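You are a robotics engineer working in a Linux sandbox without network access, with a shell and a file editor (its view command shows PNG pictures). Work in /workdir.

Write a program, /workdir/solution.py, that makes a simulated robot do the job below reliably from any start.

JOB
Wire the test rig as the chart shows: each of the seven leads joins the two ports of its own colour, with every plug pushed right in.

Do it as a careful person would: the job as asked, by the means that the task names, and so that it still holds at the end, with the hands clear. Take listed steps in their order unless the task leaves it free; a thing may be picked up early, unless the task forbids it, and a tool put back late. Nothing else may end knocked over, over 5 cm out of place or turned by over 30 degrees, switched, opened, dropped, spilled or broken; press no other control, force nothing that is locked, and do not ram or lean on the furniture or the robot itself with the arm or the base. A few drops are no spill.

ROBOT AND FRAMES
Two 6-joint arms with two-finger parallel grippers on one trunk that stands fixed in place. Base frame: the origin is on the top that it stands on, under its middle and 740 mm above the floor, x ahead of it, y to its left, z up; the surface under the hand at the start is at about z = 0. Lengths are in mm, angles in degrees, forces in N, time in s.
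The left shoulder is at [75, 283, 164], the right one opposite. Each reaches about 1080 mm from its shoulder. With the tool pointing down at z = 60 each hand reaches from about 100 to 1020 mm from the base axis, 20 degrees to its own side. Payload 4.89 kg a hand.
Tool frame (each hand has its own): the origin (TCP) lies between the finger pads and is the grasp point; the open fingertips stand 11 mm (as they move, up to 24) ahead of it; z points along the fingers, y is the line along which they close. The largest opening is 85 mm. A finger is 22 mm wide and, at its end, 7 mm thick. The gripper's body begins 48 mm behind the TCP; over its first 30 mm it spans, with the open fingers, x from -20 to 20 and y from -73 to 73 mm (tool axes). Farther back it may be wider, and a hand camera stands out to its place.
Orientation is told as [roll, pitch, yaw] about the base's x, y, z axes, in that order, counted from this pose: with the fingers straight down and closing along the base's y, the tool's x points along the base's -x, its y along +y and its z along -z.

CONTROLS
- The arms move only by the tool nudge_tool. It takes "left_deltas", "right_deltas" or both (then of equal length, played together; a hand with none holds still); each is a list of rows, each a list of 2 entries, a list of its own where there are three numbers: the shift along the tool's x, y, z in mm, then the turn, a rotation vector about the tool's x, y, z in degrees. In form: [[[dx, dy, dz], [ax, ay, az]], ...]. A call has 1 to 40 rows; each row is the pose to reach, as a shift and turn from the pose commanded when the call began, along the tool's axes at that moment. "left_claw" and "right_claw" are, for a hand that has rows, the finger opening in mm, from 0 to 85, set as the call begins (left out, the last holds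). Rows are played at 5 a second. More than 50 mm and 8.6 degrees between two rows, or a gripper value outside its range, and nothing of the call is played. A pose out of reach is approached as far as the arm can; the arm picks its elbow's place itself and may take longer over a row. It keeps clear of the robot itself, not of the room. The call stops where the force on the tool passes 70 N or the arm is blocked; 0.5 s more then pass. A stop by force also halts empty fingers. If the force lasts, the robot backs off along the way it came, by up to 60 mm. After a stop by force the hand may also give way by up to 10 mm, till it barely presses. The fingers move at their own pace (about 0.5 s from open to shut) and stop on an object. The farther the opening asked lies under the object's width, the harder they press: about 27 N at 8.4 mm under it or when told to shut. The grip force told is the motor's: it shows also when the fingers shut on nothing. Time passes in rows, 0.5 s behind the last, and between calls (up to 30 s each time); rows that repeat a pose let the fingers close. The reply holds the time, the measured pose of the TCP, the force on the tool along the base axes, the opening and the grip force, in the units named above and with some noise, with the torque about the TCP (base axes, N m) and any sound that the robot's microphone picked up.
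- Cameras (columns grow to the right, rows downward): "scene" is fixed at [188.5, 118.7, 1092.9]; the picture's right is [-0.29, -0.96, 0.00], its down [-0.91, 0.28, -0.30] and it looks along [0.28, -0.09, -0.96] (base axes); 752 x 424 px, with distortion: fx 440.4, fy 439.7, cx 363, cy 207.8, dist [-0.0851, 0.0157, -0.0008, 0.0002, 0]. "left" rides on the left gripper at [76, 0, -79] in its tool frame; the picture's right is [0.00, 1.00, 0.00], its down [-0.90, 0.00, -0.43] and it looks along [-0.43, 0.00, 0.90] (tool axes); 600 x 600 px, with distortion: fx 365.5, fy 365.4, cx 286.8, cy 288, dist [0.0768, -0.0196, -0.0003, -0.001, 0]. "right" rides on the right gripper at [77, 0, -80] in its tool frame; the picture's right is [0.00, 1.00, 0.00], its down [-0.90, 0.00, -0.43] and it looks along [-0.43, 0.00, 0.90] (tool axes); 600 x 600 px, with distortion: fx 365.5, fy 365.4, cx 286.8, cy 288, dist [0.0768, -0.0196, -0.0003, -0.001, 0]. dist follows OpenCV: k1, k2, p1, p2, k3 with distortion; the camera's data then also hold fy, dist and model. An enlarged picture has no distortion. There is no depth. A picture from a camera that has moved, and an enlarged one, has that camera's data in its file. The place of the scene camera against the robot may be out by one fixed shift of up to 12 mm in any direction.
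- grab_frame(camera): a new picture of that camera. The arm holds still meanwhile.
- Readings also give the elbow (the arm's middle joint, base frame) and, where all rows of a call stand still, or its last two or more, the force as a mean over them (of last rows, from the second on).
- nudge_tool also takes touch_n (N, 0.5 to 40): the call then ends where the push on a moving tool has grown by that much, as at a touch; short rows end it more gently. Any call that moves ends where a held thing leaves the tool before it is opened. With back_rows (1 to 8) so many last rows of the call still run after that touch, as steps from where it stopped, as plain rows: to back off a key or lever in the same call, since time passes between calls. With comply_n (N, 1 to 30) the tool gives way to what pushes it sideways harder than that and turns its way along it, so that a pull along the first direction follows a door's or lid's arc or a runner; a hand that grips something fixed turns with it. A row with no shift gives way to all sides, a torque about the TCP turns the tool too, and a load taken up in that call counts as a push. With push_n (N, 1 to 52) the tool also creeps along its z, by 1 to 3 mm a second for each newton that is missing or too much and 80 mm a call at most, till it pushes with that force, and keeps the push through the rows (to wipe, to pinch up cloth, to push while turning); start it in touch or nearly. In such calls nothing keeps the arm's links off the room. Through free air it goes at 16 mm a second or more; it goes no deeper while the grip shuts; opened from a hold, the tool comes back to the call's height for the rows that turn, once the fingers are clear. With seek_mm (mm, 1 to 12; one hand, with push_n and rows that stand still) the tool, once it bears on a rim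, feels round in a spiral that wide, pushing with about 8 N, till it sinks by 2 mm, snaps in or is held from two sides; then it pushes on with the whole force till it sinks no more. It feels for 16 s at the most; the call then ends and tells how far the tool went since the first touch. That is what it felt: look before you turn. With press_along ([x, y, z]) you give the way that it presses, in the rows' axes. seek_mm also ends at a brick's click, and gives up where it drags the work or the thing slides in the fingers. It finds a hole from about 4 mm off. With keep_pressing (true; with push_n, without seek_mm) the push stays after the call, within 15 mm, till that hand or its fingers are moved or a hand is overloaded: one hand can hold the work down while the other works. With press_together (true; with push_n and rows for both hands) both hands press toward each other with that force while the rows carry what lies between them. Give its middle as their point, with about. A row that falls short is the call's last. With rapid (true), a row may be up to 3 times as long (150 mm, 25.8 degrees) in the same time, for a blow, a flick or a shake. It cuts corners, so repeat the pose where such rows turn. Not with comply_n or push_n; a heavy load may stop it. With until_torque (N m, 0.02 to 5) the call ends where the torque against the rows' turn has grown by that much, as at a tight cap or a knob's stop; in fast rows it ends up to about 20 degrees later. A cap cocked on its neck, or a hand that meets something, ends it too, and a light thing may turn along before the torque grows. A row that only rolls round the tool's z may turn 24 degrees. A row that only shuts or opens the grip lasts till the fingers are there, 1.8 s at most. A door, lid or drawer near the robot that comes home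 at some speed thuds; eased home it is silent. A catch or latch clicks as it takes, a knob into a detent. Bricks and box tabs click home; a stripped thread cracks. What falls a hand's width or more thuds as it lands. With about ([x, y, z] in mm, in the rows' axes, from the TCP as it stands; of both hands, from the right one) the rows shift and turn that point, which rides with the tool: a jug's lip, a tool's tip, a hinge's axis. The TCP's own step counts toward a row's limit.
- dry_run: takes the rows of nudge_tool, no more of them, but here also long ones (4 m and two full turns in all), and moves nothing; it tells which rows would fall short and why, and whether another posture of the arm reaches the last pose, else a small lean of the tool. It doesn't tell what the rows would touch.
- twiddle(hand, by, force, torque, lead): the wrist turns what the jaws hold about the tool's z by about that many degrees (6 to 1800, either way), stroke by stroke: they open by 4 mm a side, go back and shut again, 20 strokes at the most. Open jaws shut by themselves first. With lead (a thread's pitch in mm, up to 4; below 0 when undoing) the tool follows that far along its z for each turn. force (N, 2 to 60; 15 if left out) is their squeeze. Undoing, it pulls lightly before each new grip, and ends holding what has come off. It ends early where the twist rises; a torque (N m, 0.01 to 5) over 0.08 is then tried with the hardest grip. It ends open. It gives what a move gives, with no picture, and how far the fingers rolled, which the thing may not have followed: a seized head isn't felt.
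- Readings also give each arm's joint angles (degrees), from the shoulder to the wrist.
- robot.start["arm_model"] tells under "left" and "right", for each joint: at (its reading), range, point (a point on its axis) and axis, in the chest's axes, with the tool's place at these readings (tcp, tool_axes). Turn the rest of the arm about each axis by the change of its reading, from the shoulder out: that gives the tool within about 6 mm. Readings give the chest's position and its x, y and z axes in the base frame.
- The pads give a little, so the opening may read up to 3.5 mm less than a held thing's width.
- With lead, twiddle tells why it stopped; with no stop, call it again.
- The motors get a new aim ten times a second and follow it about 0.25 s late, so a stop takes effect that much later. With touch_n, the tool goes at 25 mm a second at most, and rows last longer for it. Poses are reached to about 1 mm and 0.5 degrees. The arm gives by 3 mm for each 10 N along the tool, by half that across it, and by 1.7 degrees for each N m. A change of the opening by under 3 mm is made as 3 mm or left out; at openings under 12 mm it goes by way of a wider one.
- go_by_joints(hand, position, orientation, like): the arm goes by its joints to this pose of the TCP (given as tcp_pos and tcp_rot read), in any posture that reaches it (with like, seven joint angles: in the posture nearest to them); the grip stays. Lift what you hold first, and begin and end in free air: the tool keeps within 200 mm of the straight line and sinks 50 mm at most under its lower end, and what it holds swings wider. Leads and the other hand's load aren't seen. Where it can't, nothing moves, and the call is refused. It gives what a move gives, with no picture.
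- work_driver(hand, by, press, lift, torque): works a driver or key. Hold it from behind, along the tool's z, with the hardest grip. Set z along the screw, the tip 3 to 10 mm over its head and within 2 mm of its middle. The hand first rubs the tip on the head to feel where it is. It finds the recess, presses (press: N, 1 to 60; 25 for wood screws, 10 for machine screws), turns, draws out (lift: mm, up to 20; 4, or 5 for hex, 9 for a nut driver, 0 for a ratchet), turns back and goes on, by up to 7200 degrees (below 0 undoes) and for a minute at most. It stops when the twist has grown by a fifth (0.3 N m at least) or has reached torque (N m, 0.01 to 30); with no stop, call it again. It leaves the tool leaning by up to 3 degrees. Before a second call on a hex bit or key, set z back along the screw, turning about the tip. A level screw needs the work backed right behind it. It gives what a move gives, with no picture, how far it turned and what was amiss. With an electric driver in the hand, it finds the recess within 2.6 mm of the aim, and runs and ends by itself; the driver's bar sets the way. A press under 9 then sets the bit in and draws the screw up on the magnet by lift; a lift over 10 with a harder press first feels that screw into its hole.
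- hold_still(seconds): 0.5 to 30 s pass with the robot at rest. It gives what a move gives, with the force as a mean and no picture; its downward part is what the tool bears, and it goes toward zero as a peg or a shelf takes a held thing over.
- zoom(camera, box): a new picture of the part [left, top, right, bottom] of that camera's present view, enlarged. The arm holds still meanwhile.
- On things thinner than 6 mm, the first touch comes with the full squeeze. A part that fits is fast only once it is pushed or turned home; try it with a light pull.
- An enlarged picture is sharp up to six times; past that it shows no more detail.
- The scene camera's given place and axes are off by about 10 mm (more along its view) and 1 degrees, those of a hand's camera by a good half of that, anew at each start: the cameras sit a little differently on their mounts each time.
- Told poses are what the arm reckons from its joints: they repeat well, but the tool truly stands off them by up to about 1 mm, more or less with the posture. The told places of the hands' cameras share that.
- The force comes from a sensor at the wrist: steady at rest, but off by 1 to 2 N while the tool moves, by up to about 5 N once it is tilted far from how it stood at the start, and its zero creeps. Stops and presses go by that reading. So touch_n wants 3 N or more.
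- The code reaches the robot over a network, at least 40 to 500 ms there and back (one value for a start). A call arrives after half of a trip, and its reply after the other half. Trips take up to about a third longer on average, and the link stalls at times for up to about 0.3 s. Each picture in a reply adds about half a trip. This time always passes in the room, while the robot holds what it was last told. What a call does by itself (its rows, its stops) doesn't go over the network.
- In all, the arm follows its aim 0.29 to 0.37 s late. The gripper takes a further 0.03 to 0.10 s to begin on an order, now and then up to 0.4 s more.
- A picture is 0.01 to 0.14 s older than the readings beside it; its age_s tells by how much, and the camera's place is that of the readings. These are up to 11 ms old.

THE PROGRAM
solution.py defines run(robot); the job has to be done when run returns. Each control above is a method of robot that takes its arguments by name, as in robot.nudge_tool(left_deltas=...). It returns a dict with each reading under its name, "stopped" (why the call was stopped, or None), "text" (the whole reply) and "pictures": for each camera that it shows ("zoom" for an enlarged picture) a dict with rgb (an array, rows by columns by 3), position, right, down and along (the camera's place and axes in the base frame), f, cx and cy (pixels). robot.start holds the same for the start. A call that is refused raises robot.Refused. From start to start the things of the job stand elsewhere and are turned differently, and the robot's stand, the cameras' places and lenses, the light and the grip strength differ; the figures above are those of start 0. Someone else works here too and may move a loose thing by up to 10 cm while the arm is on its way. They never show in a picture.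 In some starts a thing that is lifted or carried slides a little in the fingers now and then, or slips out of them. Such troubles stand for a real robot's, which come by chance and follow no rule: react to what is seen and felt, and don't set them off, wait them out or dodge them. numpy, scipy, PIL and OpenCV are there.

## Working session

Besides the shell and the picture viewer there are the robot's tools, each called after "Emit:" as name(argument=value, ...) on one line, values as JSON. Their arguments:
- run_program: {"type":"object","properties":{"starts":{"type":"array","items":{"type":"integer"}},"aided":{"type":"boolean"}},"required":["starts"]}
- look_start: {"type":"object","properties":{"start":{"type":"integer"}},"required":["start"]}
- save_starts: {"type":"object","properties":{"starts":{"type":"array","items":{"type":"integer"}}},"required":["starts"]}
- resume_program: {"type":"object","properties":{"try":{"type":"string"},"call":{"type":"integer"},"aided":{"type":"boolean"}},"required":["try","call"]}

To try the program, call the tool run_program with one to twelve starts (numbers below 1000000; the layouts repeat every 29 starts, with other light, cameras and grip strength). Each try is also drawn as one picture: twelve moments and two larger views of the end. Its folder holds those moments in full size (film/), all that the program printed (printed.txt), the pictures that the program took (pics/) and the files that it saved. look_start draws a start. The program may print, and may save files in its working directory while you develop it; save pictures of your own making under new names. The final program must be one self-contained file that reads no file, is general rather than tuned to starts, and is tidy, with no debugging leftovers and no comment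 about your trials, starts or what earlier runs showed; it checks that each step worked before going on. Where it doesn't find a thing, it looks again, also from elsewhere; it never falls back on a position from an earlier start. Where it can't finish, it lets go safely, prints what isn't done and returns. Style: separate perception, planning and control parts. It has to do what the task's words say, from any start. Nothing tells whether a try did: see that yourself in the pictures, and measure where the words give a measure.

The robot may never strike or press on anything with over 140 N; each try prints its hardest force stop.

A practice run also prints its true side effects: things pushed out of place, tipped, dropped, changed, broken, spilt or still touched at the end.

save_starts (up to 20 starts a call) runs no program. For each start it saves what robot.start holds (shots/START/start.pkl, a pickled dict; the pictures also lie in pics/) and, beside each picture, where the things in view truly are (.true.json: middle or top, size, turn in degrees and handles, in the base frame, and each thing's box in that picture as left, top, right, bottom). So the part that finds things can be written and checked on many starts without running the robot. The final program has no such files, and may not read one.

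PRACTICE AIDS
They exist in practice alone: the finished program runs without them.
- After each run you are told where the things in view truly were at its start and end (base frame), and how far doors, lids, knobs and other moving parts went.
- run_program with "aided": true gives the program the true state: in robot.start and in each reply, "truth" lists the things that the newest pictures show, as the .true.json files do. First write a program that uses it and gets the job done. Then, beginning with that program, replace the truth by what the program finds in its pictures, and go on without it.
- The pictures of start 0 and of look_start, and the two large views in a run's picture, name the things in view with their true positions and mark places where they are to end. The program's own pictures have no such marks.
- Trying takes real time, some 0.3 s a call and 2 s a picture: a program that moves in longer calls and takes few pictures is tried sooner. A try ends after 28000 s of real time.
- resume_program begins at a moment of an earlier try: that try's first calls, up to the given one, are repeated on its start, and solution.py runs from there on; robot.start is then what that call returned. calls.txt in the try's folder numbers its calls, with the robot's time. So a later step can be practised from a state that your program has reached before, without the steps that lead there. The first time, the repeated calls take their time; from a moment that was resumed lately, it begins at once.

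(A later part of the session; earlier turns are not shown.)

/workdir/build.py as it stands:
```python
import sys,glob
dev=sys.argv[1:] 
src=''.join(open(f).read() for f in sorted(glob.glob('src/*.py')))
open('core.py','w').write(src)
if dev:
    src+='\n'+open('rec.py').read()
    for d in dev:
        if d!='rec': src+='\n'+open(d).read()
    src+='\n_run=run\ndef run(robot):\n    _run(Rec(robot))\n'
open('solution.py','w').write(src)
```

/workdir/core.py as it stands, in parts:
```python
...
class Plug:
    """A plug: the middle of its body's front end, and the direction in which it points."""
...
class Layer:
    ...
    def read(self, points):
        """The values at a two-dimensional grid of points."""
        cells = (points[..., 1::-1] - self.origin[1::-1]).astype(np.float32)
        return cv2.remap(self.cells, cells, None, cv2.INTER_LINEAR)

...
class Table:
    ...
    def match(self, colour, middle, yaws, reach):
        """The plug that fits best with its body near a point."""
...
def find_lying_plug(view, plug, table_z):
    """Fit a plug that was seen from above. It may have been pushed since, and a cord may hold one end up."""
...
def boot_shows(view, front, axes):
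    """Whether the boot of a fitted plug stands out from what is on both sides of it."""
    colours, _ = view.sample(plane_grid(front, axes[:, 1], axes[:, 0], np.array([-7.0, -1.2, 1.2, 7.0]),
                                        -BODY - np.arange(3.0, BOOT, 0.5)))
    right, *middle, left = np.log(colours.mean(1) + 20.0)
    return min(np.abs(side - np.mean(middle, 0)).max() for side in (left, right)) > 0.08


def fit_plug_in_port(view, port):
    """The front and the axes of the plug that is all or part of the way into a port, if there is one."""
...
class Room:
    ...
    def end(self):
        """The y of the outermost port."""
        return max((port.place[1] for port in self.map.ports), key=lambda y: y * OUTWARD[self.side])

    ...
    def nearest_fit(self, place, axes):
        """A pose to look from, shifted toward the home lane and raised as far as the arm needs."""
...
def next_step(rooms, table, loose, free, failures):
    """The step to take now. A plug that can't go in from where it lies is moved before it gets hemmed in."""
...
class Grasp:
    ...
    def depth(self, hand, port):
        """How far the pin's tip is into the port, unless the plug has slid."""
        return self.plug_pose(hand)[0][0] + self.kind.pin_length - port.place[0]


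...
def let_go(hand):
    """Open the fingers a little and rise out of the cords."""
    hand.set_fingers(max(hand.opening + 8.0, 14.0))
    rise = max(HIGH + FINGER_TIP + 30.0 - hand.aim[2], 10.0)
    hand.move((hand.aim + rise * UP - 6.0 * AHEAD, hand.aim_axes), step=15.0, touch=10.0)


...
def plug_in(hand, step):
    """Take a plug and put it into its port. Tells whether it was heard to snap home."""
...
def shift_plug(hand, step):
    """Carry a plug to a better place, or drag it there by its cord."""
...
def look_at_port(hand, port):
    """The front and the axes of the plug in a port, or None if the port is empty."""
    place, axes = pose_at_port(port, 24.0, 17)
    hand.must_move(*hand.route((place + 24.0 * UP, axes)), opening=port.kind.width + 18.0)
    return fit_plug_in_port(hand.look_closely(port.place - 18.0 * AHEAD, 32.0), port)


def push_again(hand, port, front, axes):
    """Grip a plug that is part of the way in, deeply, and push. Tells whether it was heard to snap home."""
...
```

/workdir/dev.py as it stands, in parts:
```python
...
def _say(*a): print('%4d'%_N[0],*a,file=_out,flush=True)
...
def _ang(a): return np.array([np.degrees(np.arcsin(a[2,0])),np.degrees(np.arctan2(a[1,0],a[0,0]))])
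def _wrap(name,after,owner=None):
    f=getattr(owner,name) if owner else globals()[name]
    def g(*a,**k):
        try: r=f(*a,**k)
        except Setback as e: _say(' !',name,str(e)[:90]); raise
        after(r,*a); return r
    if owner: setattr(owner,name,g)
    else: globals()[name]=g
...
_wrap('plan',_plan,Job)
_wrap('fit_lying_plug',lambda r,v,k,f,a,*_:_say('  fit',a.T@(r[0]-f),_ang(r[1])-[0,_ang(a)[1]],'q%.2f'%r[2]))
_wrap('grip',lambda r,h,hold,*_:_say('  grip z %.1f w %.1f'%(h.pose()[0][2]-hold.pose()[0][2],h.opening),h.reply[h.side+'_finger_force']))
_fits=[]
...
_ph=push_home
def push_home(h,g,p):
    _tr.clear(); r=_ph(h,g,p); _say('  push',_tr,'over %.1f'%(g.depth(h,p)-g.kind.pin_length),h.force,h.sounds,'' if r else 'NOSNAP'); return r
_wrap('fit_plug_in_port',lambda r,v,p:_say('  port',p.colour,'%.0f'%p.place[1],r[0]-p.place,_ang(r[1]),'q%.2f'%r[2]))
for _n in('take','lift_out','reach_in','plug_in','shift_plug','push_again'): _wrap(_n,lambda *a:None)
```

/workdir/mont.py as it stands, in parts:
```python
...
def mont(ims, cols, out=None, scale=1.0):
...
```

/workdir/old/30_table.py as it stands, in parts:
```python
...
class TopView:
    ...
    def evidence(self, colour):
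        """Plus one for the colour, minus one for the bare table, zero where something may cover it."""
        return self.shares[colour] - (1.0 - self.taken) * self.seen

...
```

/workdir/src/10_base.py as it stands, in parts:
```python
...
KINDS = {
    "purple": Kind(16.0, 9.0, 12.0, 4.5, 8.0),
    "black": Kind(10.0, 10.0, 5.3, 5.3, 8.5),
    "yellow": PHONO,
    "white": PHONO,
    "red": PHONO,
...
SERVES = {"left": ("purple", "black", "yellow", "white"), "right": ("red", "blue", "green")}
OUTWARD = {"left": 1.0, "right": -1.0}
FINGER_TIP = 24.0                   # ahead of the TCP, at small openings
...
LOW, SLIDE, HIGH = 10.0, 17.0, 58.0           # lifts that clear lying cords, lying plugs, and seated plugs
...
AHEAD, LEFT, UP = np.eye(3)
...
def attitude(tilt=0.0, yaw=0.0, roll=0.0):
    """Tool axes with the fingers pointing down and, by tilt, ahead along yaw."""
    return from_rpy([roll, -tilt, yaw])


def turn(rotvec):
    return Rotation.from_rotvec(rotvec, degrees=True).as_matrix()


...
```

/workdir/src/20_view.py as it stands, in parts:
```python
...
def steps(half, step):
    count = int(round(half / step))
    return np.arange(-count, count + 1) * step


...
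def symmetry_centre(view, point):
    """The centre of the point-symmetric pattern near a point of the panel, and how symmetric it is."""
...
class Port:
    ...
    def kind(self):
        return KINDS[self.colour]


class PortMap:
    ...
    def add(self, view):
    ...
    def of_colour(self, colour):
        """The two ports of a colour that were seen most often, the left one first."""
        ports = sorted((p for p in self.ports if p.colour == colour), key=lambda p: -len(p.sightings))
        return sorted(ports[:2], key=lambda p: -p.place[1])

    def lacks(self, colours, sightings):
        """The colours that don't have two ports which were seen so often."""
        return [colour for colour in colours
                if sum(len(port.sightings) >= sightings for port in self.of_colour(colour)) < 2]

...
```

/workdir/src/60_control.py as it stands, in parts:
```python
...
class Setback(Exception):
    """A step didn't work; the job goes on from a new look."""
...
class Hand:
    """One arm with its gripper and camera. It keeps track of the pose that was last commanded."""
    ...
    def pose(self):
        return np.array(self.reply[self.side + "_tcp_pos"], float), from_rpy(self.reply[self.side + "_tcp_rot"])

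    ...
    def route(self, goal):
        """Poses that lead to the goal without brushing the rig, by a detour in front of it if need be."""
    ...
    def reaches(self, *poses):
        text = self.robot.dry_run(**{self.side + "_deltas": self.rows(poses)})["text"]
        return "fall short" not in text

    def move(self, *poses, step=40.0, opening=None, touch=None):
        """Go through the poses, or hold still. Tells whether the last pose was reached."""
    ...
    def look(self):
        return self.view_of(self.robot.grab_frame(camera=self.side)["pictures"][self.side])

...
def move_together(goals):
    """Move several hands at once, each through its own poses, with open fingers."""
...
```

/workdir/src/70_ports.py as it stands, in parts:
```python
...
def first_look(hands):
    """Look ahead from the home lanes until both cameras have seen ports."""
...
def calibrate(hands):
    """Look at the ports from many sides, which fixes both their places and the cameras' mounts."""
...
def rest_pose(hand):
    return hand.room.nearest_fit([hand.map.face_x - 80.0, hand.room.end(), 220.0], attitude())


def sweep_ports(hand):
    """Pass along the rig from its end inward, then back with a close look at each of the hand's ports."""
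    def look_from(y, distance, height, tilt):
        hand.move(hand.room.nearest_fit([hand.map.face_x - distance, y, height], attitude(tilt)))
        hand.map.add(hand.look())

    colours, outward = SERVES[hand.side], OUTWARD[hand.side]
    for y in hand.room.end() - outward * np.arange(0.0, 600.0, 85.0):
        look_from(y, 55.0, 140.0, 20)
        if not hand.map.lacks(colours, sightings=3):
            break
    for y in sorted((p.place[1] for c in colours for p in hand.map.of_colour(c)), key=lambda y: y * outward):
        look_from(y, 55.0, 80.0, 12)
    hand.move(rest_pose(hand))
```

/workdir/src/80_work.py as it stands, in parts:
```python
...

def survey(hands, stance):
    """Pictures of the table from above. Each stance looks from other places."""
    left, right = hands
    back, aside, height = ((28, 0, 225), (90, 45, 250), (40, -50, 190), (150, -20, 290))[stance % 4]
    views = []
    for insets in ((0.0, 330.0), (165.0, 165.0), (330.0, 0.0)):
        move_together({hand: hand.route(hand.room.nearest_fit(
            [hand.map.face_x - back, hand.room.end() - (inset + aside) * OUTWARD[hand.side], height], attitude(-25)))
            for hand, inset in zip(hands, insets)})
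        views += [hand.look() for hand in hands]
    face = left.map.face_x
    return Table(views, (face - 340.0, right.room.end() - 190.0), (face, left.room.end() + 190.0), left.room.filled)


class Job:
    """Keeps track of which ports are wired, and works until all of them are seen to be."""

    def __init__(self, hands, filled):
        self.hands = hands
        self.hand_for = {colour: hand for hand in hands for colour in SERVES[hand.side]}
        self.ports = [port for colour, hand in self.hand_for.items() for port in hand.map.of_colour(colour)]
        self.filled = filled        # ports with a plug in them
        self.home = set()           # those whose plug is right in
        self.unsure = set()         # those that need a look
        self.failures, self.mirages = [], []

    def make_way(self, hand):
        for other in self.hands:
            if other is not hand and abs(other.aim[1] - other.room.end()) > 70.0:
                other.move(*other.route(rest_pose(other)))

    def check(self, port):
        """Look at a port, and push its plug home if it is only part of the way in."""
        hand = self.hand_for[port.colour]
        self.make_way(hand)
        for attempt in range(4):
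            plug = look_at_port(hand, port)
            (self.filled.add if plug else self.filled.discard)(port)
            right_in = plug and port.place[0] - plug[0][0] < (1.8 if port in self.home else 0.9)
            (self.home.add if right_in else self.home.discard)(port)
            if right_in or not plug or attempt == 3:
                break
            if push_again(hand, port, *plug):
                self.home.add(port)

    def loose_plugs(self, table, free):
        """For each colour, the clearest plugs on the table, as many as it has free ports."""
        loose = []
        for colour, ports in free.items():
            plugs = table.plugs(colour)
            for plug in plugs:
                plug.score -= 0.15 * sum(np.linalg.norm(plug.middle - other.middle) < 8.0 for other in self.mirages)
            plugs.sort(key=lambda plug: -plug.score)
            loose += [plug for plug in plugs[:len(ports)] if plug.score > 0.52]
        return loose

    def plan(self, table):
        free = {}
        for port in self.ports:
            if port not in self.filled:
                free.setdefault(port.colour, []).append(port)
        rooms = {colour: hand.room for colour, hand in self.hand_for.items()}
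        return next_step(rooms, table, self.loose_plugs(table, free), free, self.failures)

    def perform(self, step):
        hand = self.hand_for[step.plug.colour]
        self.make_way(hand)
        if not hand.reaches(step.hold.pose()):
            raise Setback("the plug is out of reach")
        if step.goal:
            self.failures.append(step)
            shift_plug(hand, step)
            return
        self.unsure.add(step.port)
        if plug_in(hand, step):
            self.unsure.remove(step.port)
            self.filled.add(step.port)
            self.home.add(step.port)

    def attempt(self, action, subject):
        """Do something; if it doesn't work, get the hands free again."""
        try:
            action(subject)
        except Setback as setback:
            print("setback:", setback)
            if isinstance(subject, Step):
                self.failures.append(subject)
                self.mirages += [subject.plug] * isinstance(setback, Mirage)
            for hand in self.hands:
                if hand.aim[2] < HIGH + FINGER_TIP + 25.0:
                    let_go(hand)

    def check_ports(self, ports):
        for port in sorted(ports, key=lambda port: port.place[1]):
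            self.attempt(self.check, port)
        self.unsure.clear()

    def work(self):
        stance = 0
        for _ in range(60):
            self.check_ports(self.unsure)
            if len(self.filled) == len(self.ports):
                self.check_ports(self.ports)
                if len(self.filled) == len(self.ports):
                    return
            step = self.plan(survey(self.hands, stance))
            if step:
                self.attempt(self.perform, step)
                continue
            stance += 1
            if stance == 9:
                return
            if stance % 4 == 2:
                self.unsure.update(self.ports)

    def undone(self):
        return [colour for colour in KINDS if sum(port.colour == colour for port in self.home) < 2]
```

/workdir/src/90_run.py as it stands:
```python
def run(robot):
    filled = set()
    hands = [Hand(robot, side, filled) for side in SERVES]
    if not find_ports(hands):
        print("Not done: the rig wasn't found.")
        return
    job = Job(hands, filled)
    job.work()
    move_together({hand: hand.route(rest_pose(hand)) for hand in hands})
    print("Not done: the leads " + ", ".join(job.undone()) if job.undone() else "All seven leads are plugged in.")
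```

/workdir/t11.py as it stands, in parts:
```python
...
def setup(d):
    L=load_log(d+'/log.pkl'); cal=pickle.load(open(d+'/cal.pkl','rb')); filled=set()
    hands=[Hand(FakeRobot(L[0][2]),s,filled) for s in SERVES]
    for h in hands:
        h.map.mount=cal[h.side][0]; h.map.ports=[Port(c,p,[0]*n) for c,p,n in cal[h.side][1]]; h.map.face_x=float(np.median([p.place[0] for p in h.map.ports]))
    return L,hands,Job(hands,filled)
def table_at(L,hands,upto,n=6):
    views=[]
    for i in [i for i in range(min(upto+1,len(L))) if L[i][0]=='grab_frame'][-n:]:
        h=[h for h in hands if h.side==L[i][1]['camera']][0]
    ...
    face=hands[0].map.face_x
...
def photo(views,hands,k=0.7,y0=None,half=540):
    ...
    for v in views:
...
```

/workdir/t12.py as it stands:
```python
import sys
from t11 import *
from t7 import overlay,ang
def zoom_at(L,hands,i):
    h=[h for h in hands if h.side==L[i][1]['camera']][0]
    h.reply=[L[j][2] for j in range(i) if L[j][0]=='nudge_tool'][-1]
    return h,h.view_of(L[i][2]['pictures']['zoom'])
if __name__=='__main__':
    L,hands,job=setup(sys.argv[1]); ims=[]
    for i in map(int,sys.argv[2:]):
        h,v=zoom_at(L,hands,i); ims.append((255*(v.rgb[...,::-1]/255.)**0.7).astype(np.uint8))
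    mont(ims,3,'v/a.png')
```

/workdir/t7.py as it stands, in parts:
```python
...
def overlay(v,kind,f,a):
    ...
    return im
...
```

```bash
cd /workdir && python3 - <<'E'
def sub(f,a,b,n=1):
    s=open('/workdir/src/'+f).read(); assert s.count(a)==n,(f,a,s.count(a)); open('/workdir/src/'+f,'w').write(s.replace(a,b))
s=open('src/70_ports.py').read()
s=s[:s.index('def sweep_ports')]+'''def sweep_ports(hand, distance):
    """Pass along the rig from its end inward, then back with a close look at each of the hand's ports."""
    def look_from(y, height, tilt):
        hand.move(hand.room.nearest_fit([hand.map.face_x - distance, y, height], attitude(tilt)))
        hand.map.add(hand.look())

    colours, outward = SERVES[hand.side], OUTWARD[hand.side]
    for y in hand.room.end() - outward * np.arange(0.0, 600.0, 85.0):
        look_from(y, 140.0, 20)
        if not hand.map.lacks(colours, sightings=3):
            break
    for y in sorted((p.place[1] for c in colours for p in hand.map.of_colour(c)), key=lambda y: y * outward):
        look_from(y, 80.0, 12)
    hand.move(*hand.route(rest_pose(hand)))


def find_ports(hands):
    """Map the ports for both hands. Tells whether each hand knows all of its own."""
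    if not first_look(hands):
        return False
    calibrate(hands)
    move_together({hand: [rest_pose(hand)] for hand in hands})
    for hand in hands:
        for distance in (55.0, 80.0, 65.0):
            sweep_ports(hand, distance)
            if not hand.map.lacks(SERVES[hand.side], sightings=3):
                break
    return not any(hand.map.lacks(SERVES[hand.side], sightings=2) for hand in hands)


'''
open('src/70_ports.py','w').write(s)
s=open('src/80_work.py').read()
s=s[s.index('def survey'):s.index('class Job')]+'''class Job:
    """Keeps track of which ports are wired, and works until all of them are seen to be."""

    def __init__(self, hands, filled):
        self.hands = hands
        self.hand_for = {colour: hand for hand in hands for colour in SERVES[hand.side]}
        self.ports = [port for colour, hand in self.hand_for.items() for port in hand.map.of_colour(colour)]
        self.filled = filled        # ports with a plug in them
        self.home = set()           # those whose plug is right in
        self.unsure = set()         # those that need a look
        self.failures, self.mirages = [], []
        self.looks = 0              # since the last plug went in, those that led to nothing

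    def make_way(self, hand):
        for other in self.hands:
            if other is not hand and abs(other.aim[1] - other.room.end()) > 70.0:
                other.move(*other.route(rest_pose(other)))

    def check(self, port):
        """Look at a port, and push its plug home if it is only part of the way in."""
        hand = self.hand_for[port.colour]
        self.make_way(hand)
        for attempt in range(4):
            plug = look_at_port(hand, port)
            (self.filled.add if plug else self.filled.discard)(port)
            right_in = plug and port.place[0] - plug[0][0] < (1.8 if port in self.home else 0.9)
            (self.home.add if right_in else self.home.discard)(port)
            if right_in or not plug or attempt == 3:
                break
            if push_again(hand, port, *plug):
                self.home.add(port)

    def loose_plugs(self, table, free):
        """For each colour, the clearest plugs on the table, as many as it has free ports."""
        loose = []
        for colour, ports in free.items():
            plugs = table.plugs(colour)
            for plug in plugs:
                plug.score -= 0.12 * sum(np.linalg.norm(plug.middle - other.middle) < 8.0 for other in self.mirages)
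            plugs.sort(key=lambda plug: -plug.score)
            loose += [plug for plug in plugs[:len(ports)] if plug.score > max(0.54 - 0.04 * self.looks, 0.3)]
        return loose

    def plan(self, table):
        free = {}
        for port in self.ports:
            if port not in self.filled:
                free.setdefault(port.colour, []).append(port)
        rooms = {colour: hand.room for colour, hand in self.hand_for.items()}
        return next_step(rooms, table, self.loose_plugs(table, free), free, self.failures)

    def perform(self, step):
        hand = self.hand_for[step.plug.colour]
        self.make_way(hand)
        if not hand.reaches(step.hold.pose()):
            raise Setback("the plug is out of reach")
        if step.goal:
            shift_plug(hand, step)
            self.failures.append(step)
            return
        (self.home if plug_in(hand, step) else self.unsure).add(step.port)
        self.filled.add(step.port)
        self.looks = 0

    def attempt(self, action, subject):
        """Do something; if it doesn't work, get the hands free again."""
        try:
            action(subject)
        except Setback as setback:
            print("setback:", setback)
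            if isinstance(subject, Step):
                self.learn(subject, setback)
            for hand in self.hands:
                if hand.aim[2] < HIGH + FINGER_TIP + 25.0:
                    let_go(hand)

    def learn(self, step, setback):
        self.failures.append(step)
        if isinstance(setback, Mirage):
            self.mirages.append(step.plug)
            self.looks += 1
        if step.port and np.linalg.norm(self.hand_for[step.plug.colour].aim - step.port.place) < 60.0:
            self.unsure.add(step.port)

    def check_ports(self, ports):
        for port in sorted(ports, key=lambda port: port.place[1]):
            self.attempt(self.check, port)
        self.unsure.clear()

    def work(self):
        for _ in range(70):
            self.check_ports(self.unsure)
            if len(self.filled) == len(self.ports):
                self.check_ports(self.ports)
                if len(self.filled) == len(self.ports):
                    return
            step = self.plan(survey(self.hands, self.looks))
            if step:
                self.attempt(self.perform, step)
                continue
            self.looks += 1
            if self.looks > 12:
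                return
            if self.looks % 4 == 2:
                self.unsure.update(port for port in self.ports if port not in self.home)

    def undone(self):
        return [colour for colour in KINDS if sum(port.colour == colour for port in self.home) < 2]


'''
open('src/80_work.py','w').write(s)
open('src/90_run.py','w').write('''def run(robot):
    filled = set()
    hands = [Hand(robot, side, filled) for side in SERVES]
    if not find_ports(hands):
        print("Not done: no lead is plugged in, as the ports weren't all found.")
        return
    job = Job(hands, filled)
    try:
        job.work()
    except robot.Refused as refusal:
        print("refused:", refusal)
        for hand in hands:
            let_go(hand)
    move_together({hand: hand.route(rest_pose(hand)) for hand in hands})
    print("Not done: the leads " + ", ".join(job.undone()) if job.undone() else "All seven leads are plugged in.")
''')
d=open('dev.py').read()
d=d.replace("_wrap('grip',lambda r,h,hold,*_:_say('  grip z %.1f w %.1f'%(h.pose()[0][2]-hold.pose()[0][2],h.opening),","_wrap('grip',lambda r,h,hold,*_:_say('  grip z %.1f w %.1f tilt %.0f'%(h.pose()[0][2]-hold.pose()[0][2],h.opening,hold.tilt),")
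d=d.replace("_wrap('fit_lying_plug',lambda r,v,k,f,a,*_:_say('  fit',a.T@(r[0]-f),_ang(r[1])-[0,_ang(a)[1]],'q%.2f'%r[2]))",
"""_wrap('find_lying_plug',lambda r,v,p,*_:_say('  find',turn(p.yaw*UP).T@(r[0]-p.front),_ang(r[1])-[0,p.yaw],'q%.2f'%r[2]))
_wrap('fit_lying_plug',lambda r,v,k,f,a,*_:k.dent and _say('  fit',a.T@(r[0]-f),_ang(r[1])-[0,_ang(a)[1]],'q%.2f'%r[2]))""")
d=d.replace("""    _tr.clear(); r=_ph(h,g,p); _say('  push',_tr,'over %.1f'%(g.depth(h,p)-g.kind.pin_length),h.force,h.sounds,'' if r else 'NOSNAP'); return r""",
"""    _tr.clear(); r=_ph(h,g,p); _say('  push',_tr[:-2],'over %.1f'%(g.depth(h,p)+6-g.kind.pin_length),h.sounds,'' if r else 'NOSNAP'); return r""")
d=d.replace("_say('  port',p.colour,'%.0f'%p.place[1],r[0]-p.place,_ang(r[1]),'q%.2f'%r[2])","_say('  port',p.colour,'%.0f'%p.place[1],*((r[0]-p.place,_ang(r[1])) if r else ['EMPTY']),'q%.2f'%max(f[2] for f in _fits[-5:]))")
d=d.replace("('take','lift_out','reach_in','plug_in','shift_plug','push_again')","('plug_in','shift_plug','push_again','look_at_port')")
open('dev.py','w').write(d)
E
python3 build.py rec dev.py && cat > t16.py <<'E'
from t13 import *
L,hands,job=setup('runs/020_start17')
h,v=zoom_at(L,hands,349); p=Plug('white',np.array([349.4,60.9,5.6]),30.); t=time.time(); f,a,q=find_lying_plug(v,p,0.); print(f,ang(a),q,time.time()-t); ims=[overlay(v,p.kind,f,a)]
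for i,c,k in ((392,'blue',1),(527,'blue',1),(555,'blue',1),(755,'purple',0),(867,'black',1),(971,'purple',0),(353,'white',1),(635,'green',1),(844,'blue',1),(858,'red',0),(861,'white',0)):
    h,v=zoom_at(L,hands,i); P=h.map.of_colour(c)[k]; r=fit_plug_in_port(v,P); print(i,c,r and (r[0]-P.place,np.array(ang(r[1]))),boot_shows(v,*(r or (P.place-[2,0,0],np.eye(3)))))
    ims.append(overlay(v,P.kind,*(r or (P.place,np.eye(3)))))
mont(ims,6,'v/a.png',0.55)
job.filled.update(p for p in job.ports if (p.colour,round(p.place[1]/10)) not in(('white',-6),('blue',-28),('purple',39)))
for i in (794,811,820):
    T,views=table_at(L,hands,i)
    for c in KINDS: print(i,c,[(p.front[:2],round(p.yaw),round(p.score,2)) for p in T.plugs(c)[:3]])
E
python3 t16.py
```

```text
[353.9  61.1   5.6] (np.float64(-2.5662754521683997), np.float64(43.01521660448289)) 0.6350673193316361 4.554918527603149
392 blue None False
527 blue None True
555 blue None True
755 purple None False
867 black (array([-0.5, -0.3,  0.1]), array([-0.4,  0.8])) False
971 purple (array([ 0.9, -0.2, -0.8]), array([-3.2,  3.4])) True
353 white None False
635 green (array([-3.7, -0.1,  0. ]), array([-0.5, -1.1])) True
844 blue (array([-6.5, -2.2, -3.3]), array([-4.5, -9.1])) True
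858 red (array([ 0.1, -0.3,  0.3]), array([-0.1,  0.4])) True
861 white (array([-0.1,  0.2,  0.6]), array([1. , 0.3])) True
794 purple [(array([381.2, 386.4]), 174, 0.52), (array([231.6, 218.5]), 122, 0.42), (array([233.1, 230.1]), -130, 0.37)]
794 black [(array([239.6, 199.1]), -89, 0.56), (array([256.1, 259. ]), -170, 0.44), (array([270.5, 157.3]), -58, 0.36)]
794 yellow [(array([ 383.7, -182.3]), -167, 0.46), (array([220.7,  64.4]), -111, 0.39), (array([247.7,  13. ]), 151, 0.38)]
794 white [(array([405.5,  11.7]), 1, 0.72)]
794 red [(array([242.6,   2.2]), -173, 0.39), (array([227.4,   0.7]), -171, 0.37), (array([210.8, -25.9]), -138, 0.37)]
794 blue [(array([ 399.3, -290.5]), -14, 0.84)]
794 green [(array([ 235. , -274.2]), -106, 0.4)]
811 purple [(array([381. , 385.2]), 176, 0.52), (array([231.3, 217.8]), 121, 0.43), (array([232.2, 228.8]), -130, 0.38)]
811 black [(array([237.7, 197.5]), -92, 0.53), (array([254.9, 258.4]), -168, 0.43), (array([263.5, 163.2]), -62, 0.36)]
811 yellow [(array([ 385.1, -177.4]), 178, 0.43), (array([220.1,  66.3]), -112, 0.37)]
811 white [(array([375.7,  23. ]), 176, 0.72)]
811 red [(array([228.5, -42.6]), 141, 0.37)]
811 blue [(array([ 399.3, -291. ]), -15, 0.83)]
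811 green [(array([ 234.7, -271.5]), -109, 0.41)]
820 purple [(array([385.6, 381.3]), -148, 0.52), (array([239. , 232.2]), -126, 0.38), (array([230.5, 219.8]), 120, 0.36)]
820 black [(array([ 108. , -388.7]), -49, 0.52), (array([ 84.8, 367.6]), -139, 0.5), (array([232.3, 230.8]), 109, 0.46)]
820 yellow [(array([224.2,  54.1]), -103, 0.39), (array([242.1,  29.9]), 137, 0.37), (array([374.1, 119.4]), -33, 0.37)]
820 white [(array([375.4,  21.1]), -178, 0.67), (array([ 115.5, -468.7]), 11, 0.49)]
820 red [(array([375.3,  34.9]), 20, 0.41), (array([228.2, -42.4]), 142, 0.37)]
820 blue [(array([ 400.2, -290.2]), -15, 0.83)]
820 green [(array([ 235.7, -275.5]), -106, 0.39), (array([ 337.1, -379.5]), 160, 0.36)]
```

View /workdir/v/a.png

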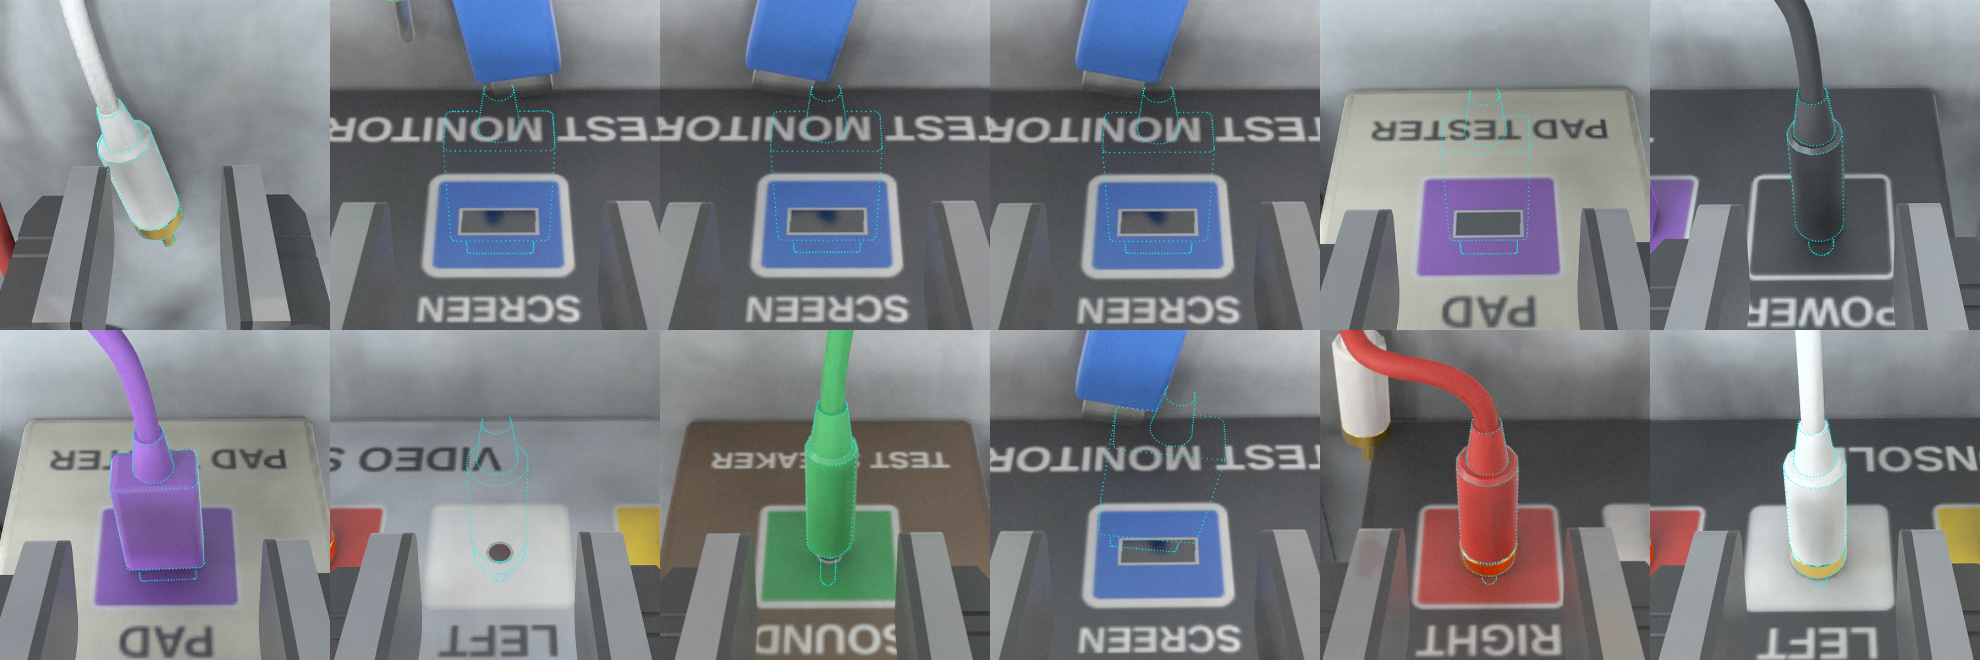

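```bash
cd /workdir && cat > t16.py <<'E'
from t13 import *
import re
for d in ('runs/020_start0','runs/020_start17'):
    L,hands,job=setup(d); R=[]
    for l in open(d+'/notes.txt'):
        m=re.match(r' *(\d+)   port (\w+) ([-\d]+) .*q([\d.]+)',l)
        if m:
            h,v=zoom_at(L,hands,int(m[1])); P=min(h.map.of_colour(m[2]),key=lambda p:abs(p.place[1]-float(m[3])))
            pt,s=symmetry_centre(v,P.place); R.append('%s%s q%s s%.2f d%.1f'%(m[2][:3],m[1],m[4],s,np.linalg.norm(pt-P.place)))
    print(' | '.join(R))
job.filled.update(p for p in job.ports if (p.colour,round(p.place[1]/10)) not in(('white',-6),('blue',-28)))
ims=[]
for i in (794,811,820):
    T,views=table_at(L,hands,i); im,g,P=photo(views,hands,0.4,20,60); ims+=[im[:400],cv2.cvtColor((T.evidence['white'].read(g)[:400]*120+128).astype(np.uint8),cv2.COLOR_GRAY2BGR)]
    p=T.plugs('white')[0]; print(p.front,p.yaw,p.score,T.match('white',p.middle,steps(20,2.),8))
mont(ims,6,'v/a.png')
E
python3 t16.py
```

```text
pur316 q0.32 s0.93 d0.3 | blu414 q0.64 s0.54 d0.2 | blu422 q0.65 s0.53 d0.1 | gre610 q0.61 s0.51 d0.1 | blu612 q0.66 s0.53 d0.3 | blu614 q0.60 s0.45 d0.1 | gre616 q0.58 s0.27 d0.5 | red618 q0.66 s0.43 d0.1 | whi621 q0.62 s0.12 d1.2 | yel623 q0.64 s0.12 d0.4 | red626 q0.61 s0.66 d0.2 | whi629 q0.63 s0.34 d1.2 | yel631 q0.70 s0.35 d0.2 | pur633 q0.65 s0.65 d0.1 | bla635 q0.57 s0.42 d0.4 | bla637 q0.56 s0.44 d0.2 | pur639 q0.55 s0.54 d0.2
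whi353 q0.18 s0.85 d0.1 | blu392 q0.33 s0.92 d0.4 | blu527 q0.40 s0.92 d0.2 | blu536 q0.38 s0.92 d0.5 | blu546 q0.36 s0.92 d0.4 | blu555 q0.34 s0.92 d0.2 | blu572 q0.37 s0.92 d0.2 | blu581 q0.37 s0.92 d0.2 | blu590 q0.36 s0.92 d0.3 | blu599 q0.35 s0.92 d0.3 | gre635 q0.59 s0.56 d0.0 | gre646 q0.61 s0.55 d0.3 | whi664 q0.18 s0.83 d0.2 | pur755 q0.30 s0.94 d0.2 | gre823 q0.61 s0.56 d0.2 | blu825 q0.39 s0.92 d0.2 | blu835 q0.37 s0.92 d0.2 | blu844 q0.33 s0.92 d0.3 | blu846 q0.56 s0.52 d0.1 | gre848 q0.55 s0.38 d0.1 | red850 q0.64 s0.56 d0.4 | whi853 q0.18 s0.81 d0.1 | yel855 q0.67 s0.50 d0.2 | red858 q0.68 s0.68 d0.3 | whi861 q0.62 s0.57 d0.2 | yel863 q0.70 s0.68 d0.1 | pur865 q0.61 s0.72 d0.1 | bla867 q0.51 s0.74 d0.1 | bla869 q0.59 s0.72 d0.1 | pur871 q0.56 s0.48 d0.1 | gre942 q0.61 s0.54 d0.3 | blu944 q0.62 s0.64 d0.2 | blu946 q0.56 s0.52 d0.1 | gre948 q0.55 s0.37 d0.2 | red950 q0.64 s0.55 d0.2 | whi953 q0.18 s0.83 d0.1 | yel955 q0.66 s0.53 d0.1 | red958 q0.68 s0.66 d0.4 | whi961 q0.61 s0.58 d0.3 | yel963 q0.70 s0.69 d0.1 | pur965 q0.61 s0.72 d0.3 | bla967 q0.50 s0.77 d0.4 | bla969 q0.60 s0.75 d0.2 | pur971 q0.51 s0.49 d0.1
[405.5  11.7   5.7] 0.8935246914625168 0.7187915444374084 Plug(colour='white', front=array([405.6,  11.9,   5.7]), yaw=1.2948325872421265, score=0.7132177948951721)
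[375.7  23.    5.7] 176.42718356847763 0.7236617207527161 Plug(colour='white', front=array([410.3,  20.8,   5.7]), yaw=-3.440316677093506, score=0.6843597888946533)
[375.4  21.1   5.7] -178.11181077361107 0.6697145104408264 Plug(colour='white', front=array([411.7,  21. ,   5.7]), yaw=-2.45293265581131, score=0.6629350185394287)
```

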